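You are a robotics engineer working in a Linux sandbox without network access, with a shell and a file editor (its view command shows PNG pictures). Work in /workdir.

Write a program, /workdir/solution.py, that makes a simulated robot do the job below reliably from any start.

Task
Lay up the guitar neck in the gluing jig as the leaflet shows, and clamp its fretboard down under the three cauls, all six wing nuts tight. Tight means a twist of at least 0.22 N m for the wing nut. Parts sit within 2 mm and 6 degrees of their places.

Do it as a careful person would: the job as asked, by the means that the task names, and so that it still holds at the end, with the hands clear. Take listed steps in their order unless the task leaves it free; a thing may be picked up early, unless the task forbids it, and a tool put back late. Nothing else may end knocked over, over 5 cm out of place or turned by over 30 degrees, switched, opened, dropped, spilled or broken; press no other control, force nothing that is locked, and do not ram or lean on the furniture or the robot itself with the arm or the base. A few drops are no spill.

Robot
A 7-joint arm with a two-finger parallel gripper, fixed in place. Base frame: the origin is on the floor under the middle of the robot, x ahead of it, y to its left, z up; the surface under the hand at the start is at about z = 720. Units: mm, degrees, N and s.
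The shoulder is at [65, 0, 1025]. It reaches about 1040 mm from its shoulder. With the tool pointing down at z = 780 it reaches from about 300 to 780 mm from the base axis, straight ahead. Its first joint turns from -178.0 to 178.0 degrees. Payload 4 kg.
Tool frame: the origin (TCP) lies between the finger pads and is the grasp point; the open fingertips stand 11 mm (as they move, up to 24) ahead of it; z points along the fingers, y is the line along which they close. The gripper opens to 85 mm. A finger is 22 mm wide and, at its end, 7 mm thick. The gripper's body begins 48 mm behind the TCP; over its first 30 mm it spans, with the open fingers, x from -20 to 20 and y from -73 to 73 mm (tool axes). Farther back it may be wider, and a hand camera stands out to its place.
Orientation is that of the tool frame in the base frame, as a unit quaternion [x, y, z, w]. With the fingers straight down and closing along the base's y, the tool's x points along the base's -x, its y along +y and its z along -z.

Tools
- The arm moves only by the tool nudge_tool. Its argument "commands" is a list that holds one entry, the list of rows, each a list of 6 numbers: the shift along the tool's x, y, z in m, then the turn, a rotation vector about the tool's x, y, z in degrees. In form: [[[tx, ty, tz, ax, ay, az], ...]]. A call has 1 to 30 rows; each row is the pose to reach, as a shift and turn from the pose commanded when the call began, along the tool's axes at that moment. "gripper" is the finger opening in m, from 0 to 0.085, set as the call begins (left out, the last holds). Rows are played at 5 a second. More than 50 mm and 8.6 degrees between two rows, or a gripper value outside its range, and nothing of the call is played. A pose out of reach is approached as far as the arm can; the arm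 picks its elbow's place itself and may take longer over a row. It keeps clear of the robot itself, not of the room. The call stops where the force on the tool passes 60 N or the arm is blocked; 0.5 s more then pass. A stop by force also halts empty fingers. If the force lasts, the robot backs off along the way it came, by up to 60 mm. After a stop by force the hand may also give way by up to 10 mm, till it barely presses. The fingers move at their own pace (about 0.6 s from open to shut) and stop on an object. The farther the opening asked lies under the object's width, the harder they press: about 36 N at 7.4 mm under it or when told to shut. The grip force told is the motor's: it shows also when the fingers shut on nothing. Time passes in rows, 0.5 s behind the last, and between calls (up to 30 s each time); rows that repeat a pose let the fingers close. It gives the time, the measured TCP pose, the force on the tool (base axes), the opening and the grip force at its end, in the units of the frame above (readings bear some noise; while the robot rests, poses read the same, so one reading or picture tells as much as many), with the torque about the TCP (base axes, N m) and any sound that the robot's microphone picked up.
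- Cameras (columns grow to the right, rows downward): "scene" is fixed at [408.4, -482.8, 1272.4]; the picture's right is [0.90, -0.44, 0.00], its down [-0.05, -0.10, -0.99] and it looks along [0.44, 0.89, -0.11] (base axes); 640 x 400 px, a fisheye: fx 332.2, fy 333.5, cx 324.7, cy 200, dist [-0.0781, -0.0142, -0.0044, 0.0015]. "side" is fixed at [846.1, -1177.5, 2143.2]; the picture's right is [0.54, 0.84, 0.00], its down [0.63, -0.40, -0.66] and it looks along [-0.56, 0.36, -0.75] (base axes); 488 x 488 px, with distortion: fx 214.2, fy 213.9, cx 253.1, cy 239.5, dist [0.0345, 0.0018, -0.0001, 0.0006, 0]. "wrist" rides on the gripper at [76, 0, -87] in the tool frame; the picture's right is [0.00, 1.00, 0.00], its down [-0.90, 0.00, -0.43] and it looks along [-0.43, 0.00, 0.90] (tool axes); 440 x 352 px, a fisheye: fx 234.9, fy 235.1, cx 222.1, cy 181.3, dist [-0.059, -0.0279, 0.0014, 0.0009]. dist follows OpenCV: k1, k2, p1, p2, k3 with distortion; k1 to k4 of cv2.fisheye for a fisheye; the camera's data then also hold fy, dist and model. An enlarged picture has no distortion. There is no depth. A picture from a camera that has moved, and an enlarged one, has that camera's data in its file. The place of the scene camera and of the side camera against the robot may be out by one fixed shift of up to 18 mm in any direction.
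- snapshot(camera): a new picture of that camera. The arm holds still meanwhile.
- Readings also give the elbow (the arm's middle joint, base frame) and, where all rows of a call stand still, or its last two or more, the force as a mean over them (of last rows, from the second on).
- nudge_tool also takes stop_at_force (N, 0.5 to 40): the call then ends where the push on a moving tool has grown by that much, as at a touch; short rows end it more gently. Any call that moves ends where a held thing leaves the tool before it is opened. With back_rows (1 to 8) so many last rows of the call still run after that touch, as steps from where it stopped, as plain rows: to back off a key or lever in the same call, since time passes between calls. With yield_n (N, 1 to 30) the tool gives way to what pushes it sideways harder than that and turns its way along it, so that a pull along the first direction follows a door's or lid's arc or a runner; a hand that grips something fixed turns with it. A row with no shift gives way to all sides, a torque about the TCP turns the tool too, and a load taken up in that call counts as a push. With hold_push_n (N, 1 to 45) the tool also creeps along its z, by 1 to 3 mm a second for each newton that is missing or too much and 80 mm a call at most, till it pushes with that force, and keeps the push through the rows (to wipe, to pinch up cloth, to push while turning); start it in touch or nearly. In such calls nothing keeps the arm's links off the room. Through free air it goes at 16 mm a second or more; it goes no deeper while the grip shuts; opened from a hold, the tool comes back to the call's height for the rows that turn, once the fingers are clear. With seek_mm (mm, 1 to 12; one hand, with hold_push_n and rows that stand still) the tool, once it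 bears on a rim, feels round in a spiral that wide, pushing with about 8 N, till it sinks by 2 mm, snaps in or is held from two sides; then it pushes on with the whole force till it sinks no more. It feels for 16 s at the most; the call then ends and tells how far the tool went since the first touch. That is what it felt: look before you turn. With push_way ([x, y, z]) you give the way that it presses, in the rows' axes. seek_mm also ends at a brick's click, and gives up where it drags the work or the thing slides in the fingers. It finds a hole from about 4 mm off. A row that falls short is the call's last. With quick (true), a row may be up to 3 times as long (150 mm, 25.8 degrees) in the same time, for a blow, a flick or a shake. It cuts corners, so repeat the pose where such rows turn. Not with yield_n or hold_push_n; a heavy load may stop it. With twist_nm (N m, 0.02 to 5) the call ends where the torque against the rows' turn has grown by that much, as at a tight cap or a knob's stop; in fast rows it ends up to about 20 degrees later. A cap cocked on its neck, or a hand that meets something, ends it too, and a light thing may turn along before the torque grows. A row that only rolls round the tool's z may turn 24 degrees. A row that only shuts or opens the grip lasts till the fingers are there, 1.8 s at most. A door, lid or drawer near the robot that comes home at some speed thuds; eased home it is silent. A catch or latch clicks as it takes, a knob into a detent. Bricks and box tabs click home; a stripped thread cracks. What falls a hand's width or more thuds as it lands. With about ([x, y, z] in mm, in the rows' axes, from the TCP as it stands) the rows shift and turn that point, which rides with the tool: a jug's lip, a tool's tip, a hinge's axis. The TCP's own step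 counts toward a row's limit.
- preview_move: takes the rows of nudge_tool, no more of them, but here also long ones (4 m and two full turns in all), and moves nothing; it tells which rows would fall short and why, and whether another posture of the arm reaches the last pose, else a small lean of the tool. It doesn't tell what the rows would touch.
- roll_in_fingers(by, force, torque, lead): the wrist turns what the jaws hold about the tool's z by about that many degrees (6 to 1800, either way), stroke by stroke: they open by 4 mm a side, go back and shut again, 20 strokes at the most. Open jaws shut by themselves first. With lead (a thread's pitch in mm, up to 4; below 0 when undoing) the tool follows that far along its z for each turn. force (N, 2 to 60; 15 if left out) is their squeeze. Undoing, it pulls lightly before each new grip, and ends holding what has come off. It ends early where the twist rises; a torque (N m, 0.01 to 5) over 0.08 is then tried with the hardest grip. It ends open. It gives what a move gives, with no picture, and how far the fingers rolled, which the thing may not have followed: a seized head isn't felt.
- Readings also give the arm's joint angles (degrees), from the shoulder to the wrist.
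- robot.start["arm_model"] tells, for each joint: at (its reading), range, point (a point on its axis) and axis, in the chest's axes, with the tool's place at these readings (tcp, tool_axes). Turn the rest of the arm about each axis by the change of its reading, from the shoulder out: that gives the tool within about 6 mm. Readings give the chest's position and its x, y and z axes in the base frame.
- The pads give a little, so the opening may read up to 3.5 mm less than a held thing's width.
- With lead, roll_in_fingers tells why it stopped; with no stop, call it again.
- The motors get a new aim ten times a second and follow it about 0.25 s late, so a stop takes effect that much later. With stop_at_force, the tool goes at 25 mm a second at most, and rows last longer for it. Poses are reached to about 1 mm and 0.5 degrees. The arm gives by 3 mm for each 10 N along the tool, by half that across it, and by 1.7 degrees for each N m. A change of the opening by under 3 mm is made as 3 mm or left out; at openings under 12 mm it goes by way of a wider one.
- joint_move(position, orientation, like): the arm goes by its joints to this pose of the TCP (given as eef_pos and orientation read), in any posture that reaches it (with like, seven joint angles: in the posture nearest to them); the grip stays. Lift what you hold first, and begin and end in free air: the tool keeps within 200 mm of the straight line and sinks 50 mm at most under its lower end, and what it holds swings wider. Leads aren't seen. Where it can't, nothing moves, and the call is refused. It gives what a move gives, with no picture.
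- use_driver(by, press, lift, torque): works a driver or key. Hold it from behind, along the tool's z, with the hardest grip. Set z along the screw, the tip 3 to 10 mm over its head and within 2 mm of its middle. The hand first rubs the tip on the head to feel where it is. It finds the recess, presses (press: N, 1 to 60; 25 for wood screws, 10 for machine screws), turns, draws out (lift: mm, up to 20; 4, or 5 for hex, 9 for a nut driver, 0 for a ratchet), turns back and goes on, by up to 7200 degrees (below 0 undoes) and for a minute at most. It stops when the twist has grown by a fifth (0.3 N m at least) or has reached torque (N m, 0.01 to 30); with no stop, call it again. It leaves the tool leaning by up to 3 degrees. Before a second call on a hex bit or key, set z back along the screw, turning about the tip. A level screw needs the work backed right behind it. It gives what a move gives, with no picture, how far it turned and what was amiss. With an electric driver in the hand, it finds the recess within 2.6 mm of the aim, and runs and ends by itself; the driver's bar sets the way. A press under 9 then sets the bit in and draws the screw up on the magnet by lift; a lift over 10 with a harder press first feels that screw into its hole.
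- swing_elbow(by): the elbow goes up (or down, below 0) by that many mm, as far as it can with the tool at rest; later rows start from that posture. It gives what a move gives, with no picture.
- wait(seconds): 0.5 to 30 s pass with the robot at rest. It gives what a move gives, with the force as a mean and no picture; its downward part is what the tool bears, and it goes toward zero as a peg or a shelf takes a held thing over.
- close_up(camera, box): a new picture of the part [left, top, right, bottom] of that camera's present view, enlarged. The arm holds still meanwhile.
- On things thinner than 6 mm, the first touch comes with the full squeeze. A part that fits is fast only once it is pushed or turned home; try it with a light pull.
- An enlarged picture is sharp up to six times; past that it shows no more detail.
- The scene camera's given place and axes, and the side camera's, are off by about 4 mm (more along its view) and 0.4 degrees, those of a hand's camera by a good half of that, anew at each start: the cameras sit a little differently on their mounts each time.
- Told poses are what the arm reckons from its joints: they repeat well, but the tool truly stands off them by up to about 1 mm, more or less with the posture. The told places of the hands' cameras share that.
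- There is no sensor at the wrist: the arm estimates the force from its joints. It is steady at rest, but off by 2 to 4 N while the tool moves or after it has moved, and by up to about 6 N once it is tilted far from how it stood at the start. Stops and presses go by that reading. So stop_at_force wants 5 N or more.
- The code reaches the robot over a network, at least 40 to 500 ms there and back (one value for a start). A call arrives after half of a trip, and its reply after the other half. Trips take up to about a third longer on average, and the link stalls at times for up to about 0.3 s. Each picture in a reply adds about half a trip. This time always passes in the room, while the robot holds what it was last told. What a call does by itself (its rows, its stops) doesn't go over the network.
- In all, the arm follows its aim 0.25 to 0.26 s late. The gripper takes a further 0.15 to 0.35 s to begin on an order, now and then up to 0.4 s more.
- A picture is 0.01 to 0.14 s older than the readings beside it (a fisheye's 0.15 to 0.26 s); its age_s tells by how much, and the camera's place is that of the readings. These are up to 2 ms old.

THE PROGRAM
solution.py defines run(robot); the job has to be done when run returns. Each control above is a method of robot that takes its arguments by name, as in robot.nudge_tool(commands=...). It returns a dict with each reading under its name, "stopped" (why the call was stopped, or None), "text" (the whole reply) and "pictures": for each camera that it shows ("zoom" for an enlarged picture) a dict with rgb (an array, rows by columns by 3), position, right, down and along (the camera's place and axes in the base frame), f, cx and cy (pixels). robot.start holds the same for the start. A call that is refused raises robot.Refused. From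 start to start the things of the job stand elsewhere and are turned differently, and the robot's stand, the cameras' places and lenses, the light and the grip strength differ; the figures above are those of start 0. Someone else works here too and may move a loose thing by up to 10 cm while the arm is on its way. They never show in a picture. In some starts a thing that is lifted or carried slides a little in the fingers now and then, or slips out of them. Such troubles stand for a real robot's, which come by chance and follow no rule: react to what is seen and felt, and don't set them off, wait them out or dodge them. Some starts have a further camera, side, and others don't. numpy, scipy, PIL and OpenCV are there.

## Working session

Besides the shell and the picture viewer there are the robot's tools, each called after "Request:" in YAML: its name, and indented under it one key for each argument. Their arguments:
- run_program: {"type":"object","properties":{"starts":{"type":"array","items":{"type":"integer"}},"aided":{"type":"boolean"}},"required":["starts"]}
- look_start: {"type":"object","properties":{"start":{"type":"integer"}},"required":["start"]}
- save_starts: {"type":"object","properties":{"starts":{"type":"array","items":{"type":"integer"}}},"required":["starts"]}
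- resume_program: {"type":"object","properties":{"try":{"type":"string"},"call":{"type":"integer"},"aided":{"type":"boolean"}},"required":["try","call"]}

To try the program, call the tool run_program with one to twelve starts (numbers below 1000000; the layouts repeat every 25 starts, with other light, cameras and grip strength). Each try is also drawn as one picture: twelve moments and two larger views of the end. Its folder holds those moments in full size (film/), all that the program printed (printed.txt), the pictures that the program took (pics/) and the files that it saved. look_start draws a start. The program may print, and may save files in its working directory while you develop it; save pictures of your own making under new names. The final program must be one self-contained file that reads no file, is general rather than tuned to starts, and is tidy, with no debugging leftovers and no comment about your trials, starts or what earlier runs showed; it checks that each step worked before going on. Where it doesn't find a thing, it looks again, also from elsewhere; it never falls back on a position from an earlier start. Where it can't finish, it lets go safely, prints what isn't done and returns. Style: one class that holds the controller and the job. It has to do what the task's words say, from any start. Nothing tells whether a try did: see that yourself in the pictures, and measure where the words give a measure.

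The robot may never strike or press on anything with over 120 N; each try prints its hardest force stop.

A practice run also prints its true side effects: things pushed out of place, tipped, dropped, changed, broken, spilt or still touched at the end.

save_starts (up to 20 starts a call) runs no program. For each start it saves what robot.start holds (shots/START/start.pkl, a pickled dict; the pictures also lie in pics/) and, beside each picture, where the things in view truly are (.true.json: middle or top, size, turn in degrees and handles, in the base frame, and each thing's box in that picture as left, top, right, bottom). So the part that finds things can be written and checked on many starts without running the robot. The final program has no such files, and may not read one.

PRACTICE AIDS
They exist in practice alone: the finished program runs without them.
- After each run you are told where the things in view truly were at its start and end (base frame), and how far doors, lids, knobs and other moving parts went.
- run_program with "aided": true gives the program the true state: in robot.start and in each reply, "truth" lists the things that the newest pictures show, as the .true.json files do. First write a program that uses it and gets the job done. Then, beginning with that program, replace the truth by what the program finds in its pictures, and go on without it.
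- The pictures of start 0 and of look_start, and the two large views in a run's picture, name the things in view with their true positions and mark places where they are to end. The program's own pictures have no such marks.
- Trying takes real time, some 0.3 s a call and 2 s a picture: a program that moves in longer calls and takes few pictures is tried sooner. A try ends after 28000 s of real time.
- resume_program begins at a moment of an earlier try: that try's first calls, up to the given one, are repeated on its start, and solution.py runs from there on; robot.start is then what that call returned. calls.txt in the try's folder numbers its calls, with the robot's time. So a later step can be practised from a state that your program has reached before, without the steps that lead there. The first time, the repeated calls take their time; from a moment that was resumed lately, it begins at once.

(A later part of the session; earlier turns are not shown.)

```bash
cd /workdir; cat src/c_arm.py src/d_fit.py src/d_jig.py
```

```text
class Trouble(Exception):
    """A step did not work and has to be tried afresh."""


class NeckJob:
    """The controller and the job."""

    def __init__(self, robot):
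        self.robot = robot
        model = robot.start['arm_model']
        joints = np.array(model['point'])
        self.shoulder = joints[1] + robot.start['chest position']
        self.links = np.linalg.norm([joints[3] - joints[1], joints[5] - joints[3], model['tcp'] - joints[5]], axis=1)
        self.frame = move(z=BENCH_Z)
        self.mount_error = np.eye(4)
        self.lens = robot.start['pictures']['wrist']
        self.note(robot.start)
        self.mount = inverse(self.measured) @ camera_pose(self.lens)
        self.reset_aim()
        self.bench_colour = None
        self.parts, self.doubtful = [], []
        self.surveyed = False
        self.held = None

    # ------------------------------------------------------------------ moving

    @property
    def tool(self):
        return inverse(self.frame) @ self.measured

    @property
    def aim(self):
        return inverse(self.frame) @ self.commanded

    def note(self, reply):
        self.reply = reply
        self.measured = move(*reply['eef_pos'])
        self.measured[:3, :3] = Rotation.from_quat(reply['orientation']).as_matrix()
        self.gap = reply['finger_gap']

    def reset_aim(self):
        self.commanded = self.measured.copy()
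        self.aim_doubt = np.diag([0.6] * 3 + [0.25] * 3) ** 2

    def play(self, poses, touching=False, **options):
        """Plays up to 30 poses as rows. Tells whether the call was stopped."""
        start = inverse(self.aim)
        rows = [list(to_step(start @ pose) * ([0.001] * 3 + [1] * 3)) for pose in poses]
        self.note(self.robot.nudge_tool(commands=[rows], **options))
        if self.reply['stopped']:
            self.reset_aim()
            if self.held and 'left the tool' in self.reply['stopped']:
                lost, self.held = self.held.part, None
                raise Trouble(f'the {lost.kind.name} slipped out of the fingers')
        else:
            self.follow_aim(start @ poses[-1], touching)
        return bool(self.reply['stopped'])

    def follow_aim(self, step, touching):
        """Rows count from the commanded pose, which is never told: a Kalman filter keeps track of it."""
        self.commanded = self.commanded @ step
        back = step[:3, :3].T
        carry = np.kron(np.eye(2), back)
        carry[:3, 3:] = back @ np.cross(step[:3, 3], np.eye(3)) * np.pi / 180
        length = np.linalg.norm(step[:3, 3])
        self.aim_doubt = carry @ self.aim_doubt @ carry.T + np.diag([0.05 + length / 1000] * 3 + [0.02] * 3) ** 2
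        if touching:
            return
        if (apart(self.commanded, self.measured) > (8, 3)).any():
            self.reset_aim()
            return
        miss = to_step(inverse(self.commanded) @ self.measured)
        noise = np.diag([0.3 + length / 400] * 3 + [0.12 + length / 2000] * 3) ** 2
        gain = self.aim_doubt @ np.linalg.inv(self.aim_doubt + noise)
        self.commanded = self.commanded @ from_step(gain @ miss)
        self.aim_doubt = self.aim_doubt - gain @ self.aim_doubt

    def posture(self, pose):
        """The arm at a pose, with its elbow up.

        Gives its stretch, the upper arm's lean, the forearm's heading and pitch, and the wrist's swivel, bend and roll.
        """
        tool = self.frame @ pose
        upper, fore, hand = self.links
        wrist = tool[:3, 3] - hand * tool[:3, 2] - self.shoulder
        stretch = np.linalg.norm(wrist)
        droop = np.arccos(np.clip((stretch ** 2 + fore ** 2 - upper ** 2) / (2 * stretch * fore), -1, 1))
        rise = np.arcsin(wrist[2] / stretch)
        lean, pitch = 90 - np.degrees(rise + np.arcsin(fore * np.sin(droop) / upper)), np.degrees(droop - rise)
        x, y, z = ((turn(z=heading(wrist)) @ turn(y=pitch)).T @ tool)[:3, :3].T
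        hinge = np.array([0, -z[2], z[1]])
        return np.array([stretch, lean, heading(wrist), pitch,
                         heading(hinge[1:]), np.degrees(np.arccos(z[0])), heading((-hinge @ y, hinge @ x))])

    def strain(self, pose):
        """Near 0 for an easy pose, over 1 for one that the arm should not be sent to."""
        stretch, lean, _, _, swivel, bend, roll = self.posture(pose)
        return max((stretch - 600) / (sum(self.links[:2]) - 612), (380 - stretch) / 80, (24 - lean) / 12,
                   (abs(swivel) - 40) / 80, (bend - 90) / 22, (48 - bend) / 28, (abs(roll) - 100) / 58, 0)

    def outward(self, place):
        """The direction from the shoulder to a place."""
        return heading(np.array(place[:2]) - apply(inverse(self.frame), self.shoulder)[:2])

    def way(self, start, goal, pace):
        """Poses along the straight line to a goal, over which the wrist's joints turn evenly."""
        first, last = (self.posture(pose)[2:] for pose in (start, goal))
        last[0] = first[0] + wrap(last[0] - first[0])

        def between(share):
            side, pitch, swivel, bend, roll = first + (last - first) * share
            pose = inverse(self.frame) @ turn(z=side) @ turn(y=pitch) @ turn(x=swivel) @ turn(y=bend + 90) @ turn(z=180 - roll)
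            pose[:3, 3] = (start + (goal - start) * share)[:3, 3]
            return pose

        probes = [between(share) for share in np.linspace(0, 1, 7)]
        count = int(6 * max((apart(a, b) / (pace, 7.9)).max() for a, b in zip(probes, probes[1:]))) + 1
        return [between(share) for share in np.linspace(0, 1, count + 1)]

    def run_rows(self, poses, **options):
        """Plays any number of poses. Tells whether a call was stopped."""
        for first in range(0, len(poses), 30):
            chunk = poses[first:first + 30]
            joint = path(self.aim, chunk[0])[:-1] if first else []
            if joint and self.play(joint, **options) or self.play(chunk, **options):
                return True
        return False

    def line(self, goal, pace=45.0, rest=1, **options):
        """Moves straight to a goal. Tells whether the move was stopped."""
        return self.run_rows(path(self.aim, goal, pace) + [goal] * rest, **options)

    def safe_lifts(self, poses):
        """How far the hand has to be raised at some poses to be safely over everything, and its part too."""
        heights = height_map([part for part in self.parts if not self.held or part is not self.held.part])
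        heights = np.maximum(heights, cv2.dilate(np.clip(heights, 16, 100), np.ones((41, 41))))
        points = hand_points(0, 85)
        if self.held:
            width = round(self.held.width)
            points = np.vstack([hand_points(width, width), apply(self.held.grip, self.held.part.kind.skin)])
        return np.array([max((height_at(heights, swept) + 10 - swept[:, 2]).max(), 0)
                         for swept in (apply(pose, points) for pose in poses)])

    def travel(self, goal, **options):
        """Goes to a goal over everything on the bench. A part is carried low, so that it cannot fall far."""
        pace, stops = 26.0 if self.held else 45.0, []
        if (apart(self.aim, move(z=self.aim[2, 3] - goal[2, 3]) @ goal) > (15, 10)).any():
            self.unwind()
            stops = self.way(self.aim, goal, pace)
            heights = np.array([pose[2, 3] for pose in stops])
            levels = np.maximum(heights + self.safe_lifts(stops), 0 if self.held else TRAVEL_Z)
            levels = np.maximum(levels, ndimage.maximum_filter1d(np.where(levels > heights, levels, 0), 3))
            stops = [move(z=lift) @ pose for pose, lift in zip(stops, levels - heights)]
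        poses = [pose for a, b in zip([self.aim] + stops, stops + [goal]) for pose in path(a, b, pace)]
        if self.run_rows(poses + [goal], **options):
            raise Trouble('the arm was stopped on its way')
        if abs(self.reply['joint angles'][2]) > 40:
            self.note(self.robot.swing_elbow(by=200))
        for _ in range(3):
            if (apart(self.tool, goal) > (1.5, 0.7)).any():
                self.line(goal, rest=2)
        if (apart(self.tool, goal) > (4, 2)).any():
            raise Trouble('the arm did not reach its goal')

    def lookout(self, side):
        """A pose high over the bench, in a direction from the shoulder."""
        x, y, _ = apply(inverse(self.frame), self.shoulder) + apply(turn(z=side), (510, 0, 0))
        return tool_pose((x, y, 340), side, 18)

    def unwind(self):
        """Turns a wrist back that has flipped over, for it would soon meet the ends of its joints."""
        if self.reply['joint angles'][5] < 0 and not self.held:
            self.line(move(z=max(220 - self.aim[2, 3], 0)) @ self.aim)
            pose = self.lookout(self.outward((0, 0)))
            _, lean, side, pitch, _, bend, _ = self.posture(pose)
            pose = self.frame @ pose
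            self.note(self.robot.joint_move(position=list(pose[:3, 3]), like=[side, lean, 0, 90 + pitch - lean, 0, bend, 0],
                                            orientation=list(Rotation.from_matrix(pose[:3, :3]).as_quat())))
            self.reset_aim()

    def set_fingers(self, opening):
        self.play([self.aim], touching=True, gripper=opening / 1000)

    # ------------------------------------------------------------------ taking pictures

    def camera(self, view):
        return inverse(self.frame) @ view.told @ self.mount_error

    def pixels(self, view, points):
        return to_pixels(view.picture, apply(inverse(self.camera(view)), points))

    def shoot(self, target=None, size=None):
        """A wrist picture: the whole one, or an enlarged one of a square round a target."""
        if target is None:
            picture = self.robot.snapshot(camera='wrist')['pictures']['wrist']
        else:
            seen = apply(inverse(self.tool @ self.mount @ self.mount_error), target)
            height, width = self.lens['rgb'].shape[:2]
            half = np.clip(self.lens['f'] * size / 2 / np.linalg.norm(seen), 37, height / 2 - 1)
            middle = np.clip(to_pixels(self.lens, seen), half, [width - half, height - half])
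            box = [int(edge) for edge in np.r_[middle - half, middle + half]]
            picture = self.robot.close_up(camera='wrist', box=box)['pictures']['zoom']
        return self.as_view(picture)

    def as_view(self, picture):
        smooth = cv2.GaussianBlur(picture['rgb'].astype(np.float32), (0, 0), 0.8)
        view = SimpleNamespace(picture=picture, told=camera_pose(picture), log=np.log(smooth + 8))
        view.hidden = self.hidden(view, self.gap)
        return view

    def view_pose(self, target, distance, side, lean=0.0, slant=0.0):
        """The tool's pose with the camera at a distance from a target, its view slanting toward its side."""
        pose = tool_pose((0, 0, 0), side, lean)
        eye = target - distance * tool_pose((0, 0, 0), side, slant)[:3, 2]
        return move(*eye - apply(pose, self.mount[:3, 3])) @ pose

    def look(self, target, size, distance, side=None, lean=10.0, slant=0.0):
        """Looks down at a square round a target, more from the side where the arm's reach asks for it."""
        target = np.array(target, float)
        out = self.outward(target)
        side = out if side is None else side
        poses = [self.view_pose(target, distance, out + wrap(side - out) * share, lean + more + extra, slant + more)
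                 for more in (0, 8, 16, 24, 32, -10, -20) for share in (1, 0.7, 0.4, 0) for extra in (0, 15)]
        lifts = self.safe_lifts(poses)
        poses = [move(z=lift) @ pose for pose, lift in zip(poses, lifts)]
        costs = np.maximum([self.strain(pose) for pose in poses], 0.85) + np.maximum(lifts - 25, 0) / 200
        self.travel(poses[costs.argmin()], gripper=0.085)
        return self.shoot(target, size)

    # ------------------------------------------------------------------ fitting shapes to pictures

    def hidden(self, view, opening):
        """The pixels of a picture that the fingers may cover."""
        finger = np.array([(x * (half + 1.5), y, z + 1.5) for z, half, inner, outer in hand_slices(opening)
                           for x in (-1, 1) for y in (inner - 1.5, outer + 1.5)])
        return filled([to_pixels(view.picture, apply(inverse(self.mount @ self.mount_error), finger * [1, sign, 1]))
                       for sign in (-1, 1)], view.log.shape[:2])

    def edges_near(self, view, image, pairs, reach):
        """Where an image falls off most steeply across each mark (in camera axes), within a reach in mm."""
        pixels = to_pixels(view.picture, pairs)
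        along = pixels[:, 1] - pixels[:, 0]
        normals = along[:, ::-1] * [-1, 1] / (np.linalg.norm(along, axis=1, keepdims=True) + 1e-9)
        scale = view.picture['f'] / np.maximum(pairs[:, 0, 2], 1)
        offsets = (reach * scale + 4)[:, None] * np.linspace(-1, 1, 49)
        places = pixels[:, :1] + normals[:, None] * offsets[..., None]
        lift = normals[:, None] * 1.2
        fall = sample(image, places - lift) - sample(image, places + lift)
        seen = np.isfinite(fall[:, 16:33]).all(axis=1)
        fall = np.nan_to_num(fall)
        rows = np.arange(len(fall))
        best = (fall * np.exp(-np.linspace(-1, 1, 49) ** 2))[:, 1:-1].argmax(axis=1) + 1
        before, peak, after = (fall[rows, best + shift] for shift in (-1, 0, 1))
        between = np.clip((after - before) / np.maximum(4 * peak - 2 * before - 2 * after, 1e-6), -1, 1)
        offset = offsets[rows, best] + between * (offsets[:, 1] - offsets[:, 0])
        return SimpleNamespace(points=pixels[:, 0] + normals * offset[:, None], normals=normals, scale=scale,
                               seen=seen, weight=seen * np.clip(peak / 0.12, 0, 1) ** 2)

    def fit(self, sights, place, doubt, reaches, spent=0.0):
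        """Fits a shape's edges to pictures.

        A sight is a view, an image that is high inside the shape, and a function that gives the shape's
        marks for its pose before the camera. place(change, view) is that pose; doubt is how large each
        number of the change, with what earlier fits have spent of it, may be. Gives the change and the share of marks that lie on an edge.
        A further number, the last, takes up how far blur swells the shape.
        """
        change, spent, share = np.zeros(len(doubt) + 1), np.r_[np.zeros(len(doubt)) + spent, 0], 0.0
        doubt = np.r_[doubt, 0.5]
        for reach in reaches:
            found = []
            for view, image, outline in sights:
                pose = place(change[:-1], view)
                pairs = outline(view, pose)
                if len(pairs):
                    found.append((view, pairs[:, 0], self.edges_near(view, image, apply(pose, pairs), reach)))
            if not found or sum(edges.seen.sum() for _, _, edges in found) < 8:
                return change[:-1], 0.0

            def misses(trial, found=found):
                return np.concatenate([
                    (((to_pixels(view.picture, apply(place(trial[:-1], view), points)) - edges.points)
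                      * edges.normals).sum(axis=1) + trial[-1]) / edges.scale for view, points, edges in found])

            weight = np.concatenate([edges.weight for _, _, edges in found])
            trust = np.concatenate([edges.weight / max(edges.seen.sum(), 40) for _, _, edges in found]) / 0.02 ** 2
            miss = misses(change)
            slopes = np.stack([(misses(change + step) - miss) / 0.01 for step in np.eye(len(doubt)) * 0.01], axis=1)
            step = np.zeros(len(doubt))
            for spread in (1.0, 0.5, 0.3, 0.3):
                heavy = slopes.T * trust / (1 + ((miss + slopes @ step) / (spread * reach)) ** 2) ** 2
                step = -np.linalg.solve(heavy @ slopes + np.diag(doubt ** -2), heavy @ miss + (change + spent) / doubt ** 2)
            change = change + step
            share = (weight * (abs(miss + slopes @ step) < 0.5)).sum() / sum(edges.seen.sum() for _, _, edges in found)
        return change[:-1], share

    def brightness(self, view):
        """A picture's brightness, as a share of its bright parts'."""
        image = np.exp(view.log).mean(axis=-1)
        return np.where(view.hidden, np.nan, image / np.percentile(image, 90)).astype(np.float32)

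    def calibrate(self, views, height_doubt):
        """Fits the jig's pose and the error of the camera's mount to pictures of the bare neck."""
        pairs = neck_marks()

        def place(change, view):
            return inverse(view.told @ self.mount_error @ from_step(change[6:])) @ self.frame @ from_step(change[:6])

        sights = [(view, self.brightness(view), lambda *_: pairs) for view in views]
        doubt = [5, 5, height_doubt, 0.02, 0.02, 1, 2.5, 2.5, 5, 0.25, 0.25, 0.25]
        known = np.r_[0, 0, 0, 0, 0, 0, to_step(self.mount_error)]
        change, share = self.fit(sights, place, doubt, [4, 4, 3, 2, 1, 0.6, 0.6], known)
        self.frame = self.frame @ from_step(change[:6])
        self.mount_error = self.mount_error @ from_step(change[6:])
        return share

    # ------------------------------------------------------------------ finding the jig

    def match_jig(self, view):
        """The jig's best rough pose in a wide picture, and how well it matches."""
        step = 4.0
        corner = self.camera(view)[:2, 3] - 800
        ground = grid(*(corner + np.arange(0, 1600, step)[:, None]).T, 35)
        top = sample(view.log, self.pixels(view, ground))
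        teal = cv2.blur(np.nan_to_num(top[..., 1:].min(axis=-1) - top[..., 0]), (7, 7))[::2, ::2]
        anchors = ground[::2, ::2].reshape(-1, 3)[np.argsort(-teal.ravel())[:500], :2]
        along = np.arange(-215, 235, 15.0)
        patches = [('teal', grid([-375, -360, -345, -305, -290, -275], [-24, -8, 8, 24])),
                   ('cream', grid(along, [-20, 0, 20])), ('brown', grid(along, [-44, 44])),
                   ('brown', grid([-398], [-40, -20, 0, 20, 40])), ('bench', grid(np.arange(-390, 250, 30.0), [-78, 78])),
                   ('bench', grid([-440, -425, 270, 285], [-40, -20, 0, 20, 40]))]
        points = np.vstack([patch.reshape(-1, 3) for _, patch in patches]) + [310, 0, 0]
        wanted = np.vstack([np.tile(COLOURS[name], (patch.size // 3, 1)) for name, patch in patches])
        wanted = wanted - wanted.mean(axis=0)
        wanted -= 0.6 * wanted.mean(axis=-1, keepdims=True)
        best = -1.0, None
        for yaw in range(0, 360, 2):
            seen = sample(top, (apply(turn(z=yaw), points)[:, :2] + anchors[:, None] - corner) / step)
            inside = np.isfinite(seen)
            seen = np.nan_to_num(seen)
            seen = (seen - seen.sum(axis=1, keepdims=True) / (inside.sum(axis=1, keepdims=True) + 1e-6)) * inside
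            seen -= 0.6 * seen.mean(axis=-1, keepdims=True)
            match = (seen * wanted).sum(axis=(1, 2)) / np.sqrt((seen ** 2).sum(axis=(1, 2)) * (wanted ** 2).sum() + 1e-9)
            if match.max() > best[0]:
                best = match.max(), move(*anchors[match.argmax()]) @ turn(z=yaw) @ move(x=310)
        return best

    def find_jig(self):
        """Looks over the bench from high up until the jig shows."""
        start = self.outward(self.tool[:3, 3])
        found = []
        for swing in (0, -35, 35, -70, 70):
            self.travel(self.lookout(start + swing), gripper=0.085)
            found.append(self.match_jig(self.shoot()))
            match, pose = max(found, key=lambda item: item[0])
            if match > 0.75:
                break
        if match < 0.55:
            raise Trouble('the jig was not found')
        self.frame = self.frame @ pose

    def align_jig(self, views):
        """Shifts the jig's pose to where the neck's edges match the pictures best."""
        pairs = neck_marks()[::2]
        inward = (pairs[:, 1] - pairs[:, 0])[:, [1, 0, 2]] * [-15, 15, 0]
        corner = np.array([-290, -80])
        ground = grid(np.arange(600) + corner[0], np.arange(160) + corner[1], NECK_TOP)
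        top = self.from_above([view.log.mean(axis=-1) for view in views], views, ground)
        shifts = grid(np.arange(-34, 35), np.arange(-20, 21)).reshape(-1, 1, 3)
        best = -1.0, None
        for yaw in np.arange(-3, 3.1, 0.25):
            inner, outer = (sample(top, (apply(turn(z=yaw), pairs[:, 0] + sign * inward) + shifts)[..., :2] - corner)
                            for sign in (1, -1))
            match = np.nanmean(np.clip(inner - outer, -0.3, 0.3), axis=1)
            if match.max() > best[0]:
                best = match.max(), move(*shifts[match.argmax(), 0]) @ turn(z=yaw)
        self.frame = self.frame @ best[1]

    def measure_jig(self):
        """Measures the jig's pose and the camera's mount: by pictures from several sides, and by touch."""
        self.align_jig([self.look((x, -10, 10), 310, 330, side=90) for x in (-150, 150)])
        views = []
        for x, side, lean, distance in ((190, 90, 10, 260), (-195, 90, 10, 260), (-195, 180, 0, 170), (-195, 0, 20, 170),
                                        (0, 90, 0, 170), (190, 0, 0, 170), (190, 180, 20, 170)):
            views.append(self.look((x, 0, NECK_TOP), 130, distance, side, lean))
            if len(views) > 1:
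                self.calibrate(views, 1.0)
        heights = [self.feel(x, 0, NECK_TOP, 7) for x in (100, -100)]
        self.frame = self.frame @ move(z=np.mean(heights) - NECK_TOP)
        if self.calibrate(views, 0.01) < 0.7 or np.ptp(heights) > 2:
            raise Trouble('the neck does not show where the jig seemed to be')
```

```bash
cd /workdir; cat src/e_parts.py src/f_plan.py
```

```text
    # ------------------------------------------------------------------ finding parts

    @property
    def placed(self):
        return [part for part in self.parts if part.placed]

    def bare_bench(self, view):
        """The pixels of an enlarged picture that look at the bench's top, away from the jig and the leaflet."""
        picture, camera = view.picture, self.camera(view)
        height, width = view.hidden.shape
        rays = grid((np.arange(width) - picture['cx']) / picture['f'], (np.arange(height) - picture['cy']) / picture['f'], 1)
        rays = rays @ camera[:3, :3].T
        ground = camera[:3, 3] - rays * camera[2, 3] / np.minimum(rays[..., 2:], -0.01)
        return on_bench(ground, -8) & ~on_jig(ground) & ~view.hidden

    def tones(self, view):
        """Brightness, red over green and green over blue, each against the bench close by."""
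        colour = view.log - self.bench_colour
        bare, field = self.bare_bench(view), np.zeros(3, np.float32)
        for allowed, darkest in ((0.16, -0.6), (0.07, -0.25), (0.05, -0.15)):
            rest = colour - field
            bench = bare & (np.linalg.norm(np.diff(rest), axis=-1) < allowed) & (rest.mean(axis=-1) > darkest)
            if bench.mean() < 0.03:
                break
            field = np.median(colour[bench], axis=0)
            if allowed < 0.1:
                weight = bench[..., None].astype(np.float32)
                total = cv2.blur(cv2.blur(np.dstack([colour * weight, weight]), (71, 71)), (71, 71))
                field = (total[..., :3] + 0.01 * field) / (total[..., 3:] + 0.01)
        red, green, blue = np.moveaxis(colour - field, -1, 0)
        return (red + green + blue) / 3, red - green, green - blue

    def image_of(self, sort, view):
        """How much each pixel looks like a sort of part; NaN under the fingers."""
        if not hasattr(view, 'tones'):
            view.tones, view.images = self.tones(view), {}
        if sort.name not in view.images:
            image = likeness(sort, *view.tones)
            if sort is NUT:
                image = self.with_glints(view, image)
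            view.images[sort.name] = np.where(view.hidden, np.nan, image).astype(np.float32)
        return view.images[sort.name]

    def with_glints(self, view, brass):
        """Brass that mirrors a lamp shows nearly white: adds the bright patches close to its yellow."""
        light, red, _ = view.tones
        scale = view.picture['f'] / self.camera(view)[2, 3]
        near = ndimage.distance_transform_edt(brass < 0.6) < 17 * scale
        glint = near * ramp(light + red, 0.08, 0.2) * ramp(np.exp(view.log[..., 0]), 210, 245)
        return cv2.morphologyEx(np.maximum(brass, glint), cv2.MORPH_CLOSE, np.ones((3, 3)))

    def from_above(self, images, views, ground):
        """Images' values on a grid of places, each from the view that sees it most steeply."""
        top, best = np.zeros(ground.shape[:2], np.float32), np.full(ground.shape[:2], np.inf)
        for image, view in zip(images, views):
            values = sample(image, self.pixels(view, ground))
            slant = np.linalg.norm(ground[..., :2] - self.camera(view)[:2, 3], axis=-1)
            better = np.isfinite(values) & (slant < best)
            top[better], best[better] = values[better], slant[better]
        return top

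    def spot(self, sort, views, area, known):
        """Places in an area where a part of this sort may lie, the likeliest first."""
        long = sort.size[0] > 200
        step = 2.0 if long else 1.0
        ground = grid(np.arange(area[0], area[1], step), np.arange(area[2], area[3], step))
        floors = cv2.morphologyEx(height_map(self.placed), cv2.MORPH_OPEN, np.ones((20, 20)))
        floors = np.where(on_jig(ground), height_at(floors, ground), 8 if long else 0)
        ground[..., 2] = floors + (8 if sort is NUT else sort.size[2] * 0.8)
        top = self.from_above([self.image_of(sort, view) for view in views], views, ground)
        half = int((np.linalg.norm(sort.size) / 2 + 12) / step)
        options = [(rest, yaw) for rest in sort.rests for yaw in
                   np.arange(0, 360 if sort in (BOARD, NUT) else 180, 0.75 if long else 5 if sort is CAUL else 10)]
        best, choice = np.zeros(top.shape, np.float32), np.zeros(top.shape, int)
        for index, (rest, yaw) in enumerate(options):
            pose = resting(sort, rest, 0, 0, yaw, 0)
            outlines = [(apply(pose, piece)[:, :2] / step + half) * 3 for piece in sort.pieces]
            mask = filled(outlines, (6 * half + 1,) * 2)[::3, ::3]
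            template = ring_template(mask, 2 / step, 5 / step, yaw if sort.faces else None)
            score = cv2.filter2D(top, -1, template, borderType=cv2.BORDER_CONSTANT)
            choice[score > best] = index
            best = np.maximum(best, score)
        best *= on_bench(ground, 20) * np.where(on_jig(ground), 0.7, 1)
        found = []
        for part in known:
            if part.kind in (sort, CAUL, NUT, BONE) or not on_jig(centre(part)):
                best[covers(part, ground, 7 if sort is STRIP else 2)] = 0
        while best.max() > 0.25 and len(found) < sort.count + 3:
            row, column = np.unravel_index(best.argmax(), best.shape)
            rest, yaw = options[choice[row, column]]
            pose = resting(sort, rest, *ground[row, column, :2], yaw, floors[row, column])
            found.append(SimpleNamespace(kind=sort, pose=pose, placed=False, score=best[row, column]))
            best[covers(found[-1], ground, [sort.size[0] / 2.2 if long else 8, 8])] = 0
        return found

    def fit_part(self, part, views, doubt, reaches):
        """Moves a part's pose onto its edges in pictures. Gives the share of its outline that fits."""
        sort, axes = part.kind, level_axes(part)
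        pieces = shown_pieces(sort, part.pose)

        def place(change, view):
            return inverse(self.camera(view)) @ axes @ from_step(change) @ inverse(axes) @ part.pose

        sights = [(view, self.image_of(sort, view), lambda view, pose: silhouette(pieces, view, pose)) for view in views]
        change, share = self.fit(sights, place, doubt, reaches)
        part.pose = axes @ from_step(change) @ inverse(axes) @ part.pose
        return share

    def overlap(self, part, views):
        """How well a part's outline parts its likeness from the surroundings, 1 at best."""
        scores = []
        for view in views:
            image = self.image_of(part.kind, view)
            mask = filled([self.pixels(view, apply(part.pose, piece)) for piece in shown_pieces(part.kind, part.pose)], image.shape)
            distance = ndimage.distance_transform_edt(~mask) * self.camera(view)[2, 3] / view.picture['f']
            inside, ring = image[mask], image[(distance > 0) & (distance < 3)]
            if np.isfinite(inside).sum() > 50:
                scores.append(np.nanmean(inside) - np.nanmean(ring))
        return np.mean(scores) if scores else 0.0

    def find_ends(self, part, views):
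        """Slides a long part's pose along its length until both its ends lie on the ends that show."""
        sort, half = part.kind, int(part.kind.size[0] / 2)
        top = apply(part.pose, grid(np.arange(-half - 40, half + 41), np.linspace(-0.3, 0.3, 5) * sort.size[1], sort.size[2]))
        profile = np.nan_to_num(self.from_above([self.image_of(sort, view) - 0.4 for view in views], views, top)).mean(axis=0)
        match = np.convolve(profile, np.ones(2 * half + 1), 'valid')
        part.pose = part.pose @ move(x=match.argmax() - 40)

    def settle(self, guess, views):
        """Fits a part to close pictures from each way in which it may lie, and gives the best."""
        sort, fits = guess.kind, []
        x, y, _ = centre(guess)
        floor = bottom(guess)
        for rest in sort.rests:
            for flip in (0, 180) if sort is NUT and rest[2, 2] < 0.9 else (0,):
                pose = resting(sort, rest, x, y, heading(level_axes(guess)[:3, 0]) + flip, floor)
                part = SimpleNamespace(kind=sort, pose=pose, placed=False)
                if sort is NUT:
                    self.fit_part(part, views, [4, 4, 2, 5, 3, 10], [3, 2, 1.5])
                    part.share = self.fit_part(part, views, [4, 4, 3, 10, 8, 10], [1.5, 1, 0.7, 0.6])
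                else:
                    self.fit_part(part, views, [8, 3, 3, 0.01, 0.01, 3], [6, 4, 2] if sort.size[0] > 200 else [3, 2])
                    if sort.size[0] > 200:
                        self.find_ends(part, views)
                    part.share = self.fit_part(part, views, [2, 2, 2, 0.3, 1, 1], [1.5, 1, 0.7, 0.6])
                part.score = self.overlap(part, views)
                fits.append(part)
        return max(fits, key=lambda part: part.score + part.share)

    def survey(self, shift=0.0):
        """Looks over the whole bench for the parts that are still loose."""
        places = [(x + shift, y) for y, way in ((-10, 1), (-200, -1)) for x in (290, 10, -250, -510)[::way]]
        views = [self.look((x, y, 10), 310, 330, side=90) for x, y in places]
        if self.bench_colour is None:
            self.bench_colour = np.median(np.vstack([view.log[self.bare_bench(view)][::7] for view in views]), axis=0)
        self.parts, self.doubtful, self.surveyed = self.placed, [], True
        for sort in KINDS:
            wanted = sort.count - sum(part.kind is sort for part in self.placed)
            if wanted:
                found = self.spot(sort, views, (-660, 460, -340, 150), self.parts)
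                self.parts += found[:wanted]
                self.doubtful += found[wanted:]

    def close_views(self, guess):
        sort, middle = guess.kind, centre(guess)
        if sort.size[0] > 200:
            side = self.outward(middle)
            ends = apply(guess.pose, [(sign * (sort.size[0] / 2 - 20), 0, sort.size[2]) for sign in (-1, 1)])
            return [self.look(end, 130, 210, side) for end in ends]
        size = sort.size[0] + 45
        return [self.look(middle, size, 170 + size / 3),
                self.look(middle, size, 170 + size / 3, self.outward(middle) + 60, 25, 25)]

    def measure(self, guess):
        """The part that lies at or near a guess, from close pictures; None if it does not show."""
        sort, views = guess.kind, self.close_views(guess)
        known = [other for other in self.parts if other is not guess]
        part = self.settle(guess, views)
        if part.share < 0.85 and sort.size[0] < 200:
            area = np.repeat(centre(guess)[:2], 2) + np.array([-1, 1, -1, 1]) * (sort.size[0] / 2 + 40)
            fits = [part] + [self.settle(other, views) for other in self.spot(sort, views, area, known)[:1]]
            part = max(fits, key=lambda fit: fit.score + fit.share)
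        if part.share < 0.6 or part.score < 0.4:
            return None
        if sort is ROD:
            self.face_rod(part, views)
        others = height_map([other for other in known if bottom(other) < bottom(part) - 4])
        skin = apply(part.pose, sort.skin)
        sunk = np.percentile(height_at(others, skin) - skin[:, 2], 99.5)
        if sunk > 8:
            return None
        if abs(sunk) < 4:
            if sort is not NUT or upright(part):
                rest = max(sort.rests, key=lambda rest: rest[2, :3] @ part.pose[2, :3])
                part.pose = level_axes(part) @ rest @ move(*-sort.middle)
                skin = apply(part.pose, sort.skin)
                sunk = np.percentile(height_at(others, skin) - skin[:, 2], 99.5)
            part.pose = move(z=sunk) @ part.pose
            self.fit_part(part, views, [1, 1, 0.01, 0.01, 0.01, 1], [1, 0.6])
        self.parts = known + [part]
        return part

    def face_rod(self, rod, views):
        """Turns a rod's pose so that its brass block is at its -x end."""
        brass = []
        for sign in (-1, 1):
            block_top = apply(rod.pose, grid(sign * np.arange(204, 217), np.arange(-3, 4), 9))
            images = [(view.tones[0] + view.tones[1] + view.tones[2]).astype(np.float32) for view in views]
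            brass.append(self.from_above(images, views, block_top).mean())
        if brass[1] > brass[0]:
            rod.pose = rod.pose @ turn(z=180)

    def locate(self, sort):
        """The loose part of a sort that is easiest to take, measured from close by."""
        for attempt, shift in enumerate((0, 0, 45, -45)):
            if attempt or not self.surveyed:
                self.survey(shift)
            loose = [part for part in self.parts if part.kind is sort and not part.placed]
            loose.sort(key=lambda part: min([grasp.cost for grasp in self.free_grasps(part)], default=99))
            for guess in loose + [part for part in self.doubtful if part.kind is sort] if attempt else loose[:1]:
                part = self.measure(guess)
                if part:
                    return part
        raise Trouble(f'no {sort.name} was found')

    # ------------------------------------------------------------------ planning

    def obstacles(self, part):
        return widened(height_map([other for other in self.parts if other is not part]))

    def working_strain(self, pose):
        """The strain at a pose that the hand comes down to from the height at which it travels."""
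        return max(self.strain(pose), self.strain(move(z=TRAVEL_Z - pose[2, 3]) @ pose) - 0.04)

    def lifts(self, pose, width, opening, obstacles):
        """For each margin, how far a hand at a pose has to be raised to be clear of everything."""
        points = apply(pose, hand_points(round(width), round(opening)))
        headroom = np.clip(points[:, 2] - points[:, 2].min() - 15, 0, 5)
        return np.maximum((height_at(obstacles, points) - points[:, 2] + headroom).max(axis=1), 0)

    def free_grasps(self, part, closings=(0,)):
        """The grasps that hold and for which there is room, with the opening to come in by, the cheapest first."""
        obstacles, free = self.obstacles(part), []
        for grasp in grasp_poses(part, closings):
            strain, options = self.working_strain(grasp.pose), []
            for room, tightness in ((14, 0), (8, 0.4), (5, 1.2)) if strain <= 1 else ():
                lifts = self.lifts(grasp.pose, grasp.width, grasp.width + room, obstacles)
                for lift, index in zip(*np.unique(lifts, return_index=True)):
                    if lift < part.kind.size[2] - 2:
                        width, depth = pinch(part, move(z=lift) @ grasp.pose, grasp.width)
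                        if grasp.roll and not lift:
                            width, depth = grasp.width, 4.0
                        if depth > 1:
                            options.append((tightness + MARGIN_COSTS[index] + 2 / depth + lift / 10, room, lift, width))
                if not lifts[0]:
                    break
            if options:
                cost, room, lift, width = min(options)
                grasp.pose, grasp.opening = move(z=lift) @ grasp.pose, grasp.width + room
                grasp.square &= width > grasp.width - 2
                grasp.width, grasp.cost = width, grasp.cost + cost + strain ** 2
                free.append(grasp)
        return sorted(free, key=lambda grasp: grasp.cost)

    def plan(self, part, options, goals, slack):
        """The cheapest of some grasps with one of some goals for the part; None if no pair will do.

        The slack is how far above its goal the part may be let go.
        """
        obstacles, best = self.obstacles(part), None
        for grasp in options:
            if best and grasp.cost >= best.cost:
                break
            poses = np.array(goals).reshape(-1, 4, 4) @ inverse(part.pose) @ grasp.pose
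            for goal, pose in zip(goals, poses):
                if pose[2, 2] < -0.45 and (strain := self.working_strain(pose)) <= 1:
                    lifts = self.lifts(pose, grasp.width, grasp.width + 9, obstacles)
                    cost = np.where(lifts <= slack + 0.1, MARGIN_COSTS + lifts / 10, np.inf).min()
                    cost += grasp.cost + strain ** 2 + 1 + pose[2, 2] + 5 * (1 - goal[2, 2]) * (goal[2, 2] > 0.8)
                    if cost < (best.cost if best else np.inf):
                        way = self.way(grasp.pose, pose, 45.0)
                        cost += len(way) / 50
                        if cost < (best.cost if best else np.inf) and max(map(self.strain, way)) < 1.05:
                            best = SimpleNamespace(grasp=grasp, goal=goal, cost=cost)
        return best

    def plan_upright(self, part):
        """A plan that stands a part on a spare place. A wing nut rights itself from a small tilt."""
        sort = part.kind
        square = [grasp for grasp in self.free_grasps(part, (0, 90) if sort is BONE else (0,)) if grasp.square]
        tilts = (0, 20, 30) if sort is NUT and not upright(part) else (0,)
        return self.plan(part, square, [pose for tilt in tilts for pose in self.spare_places(part, turn(y=tilt))], 4.0)

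    def plan_aside(self, part):
        """A plan that stands a part on a spare place, or else lays it there, turned so that it can be stood up."""
        sort, plan = part.kind, self.plan_upright(part)
        if plan and plan.cost < 4.5:
            return plan
        rests = [inverse(level_axes(part)) @ part.pose]
        if sort is NUT and not upright(part):
            rests.insert(0, ON_WING_TIPS)
        options = self.free_grasps(part, range(0, 180, 15) if sort in (NUT, BONE) else (0,))
        home, places, costs = part.pose, self.spare_places(part, rests[0])[:12], []
        for part.pose in places:
            onward = self.plan_upright(part)
            costs.append(onward.cost if onward else 99)
        part.pose = home
        places = [pose for pose, cost in zip(places, costs) if cost < min(costs) + 0.7]
        for rest in rests:
            goals = [resting(sort, rest, *apply(pose, sort.middle)[:2], heading((pose @ inverse(rests[0]))[:3, 0]), 0) for pose in places]
            other = self.plan(part, options, goals, 4.0)
            if other and (not plan or other.cost + 1.5 < plan.cost):
                return other
        return plan

    def spare_places(self, part, rest):
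        """Poses, in a given rest, on free bench that the arm reaches with ease."""
        heights, poses = self.obstacles(part)[0], []
        for x, y, yaw in product((-75, -125, -25), (-170, -210, -130), range(0, 360, 30)):
            pose = resting(part.kind, rest, x, y, yaw, 0)
            if height_at(heights, apply(pose, part.kind.skin * [1.3, 1.3, 1])).max() == 0:
                poses.append(pose)
        return poses
```

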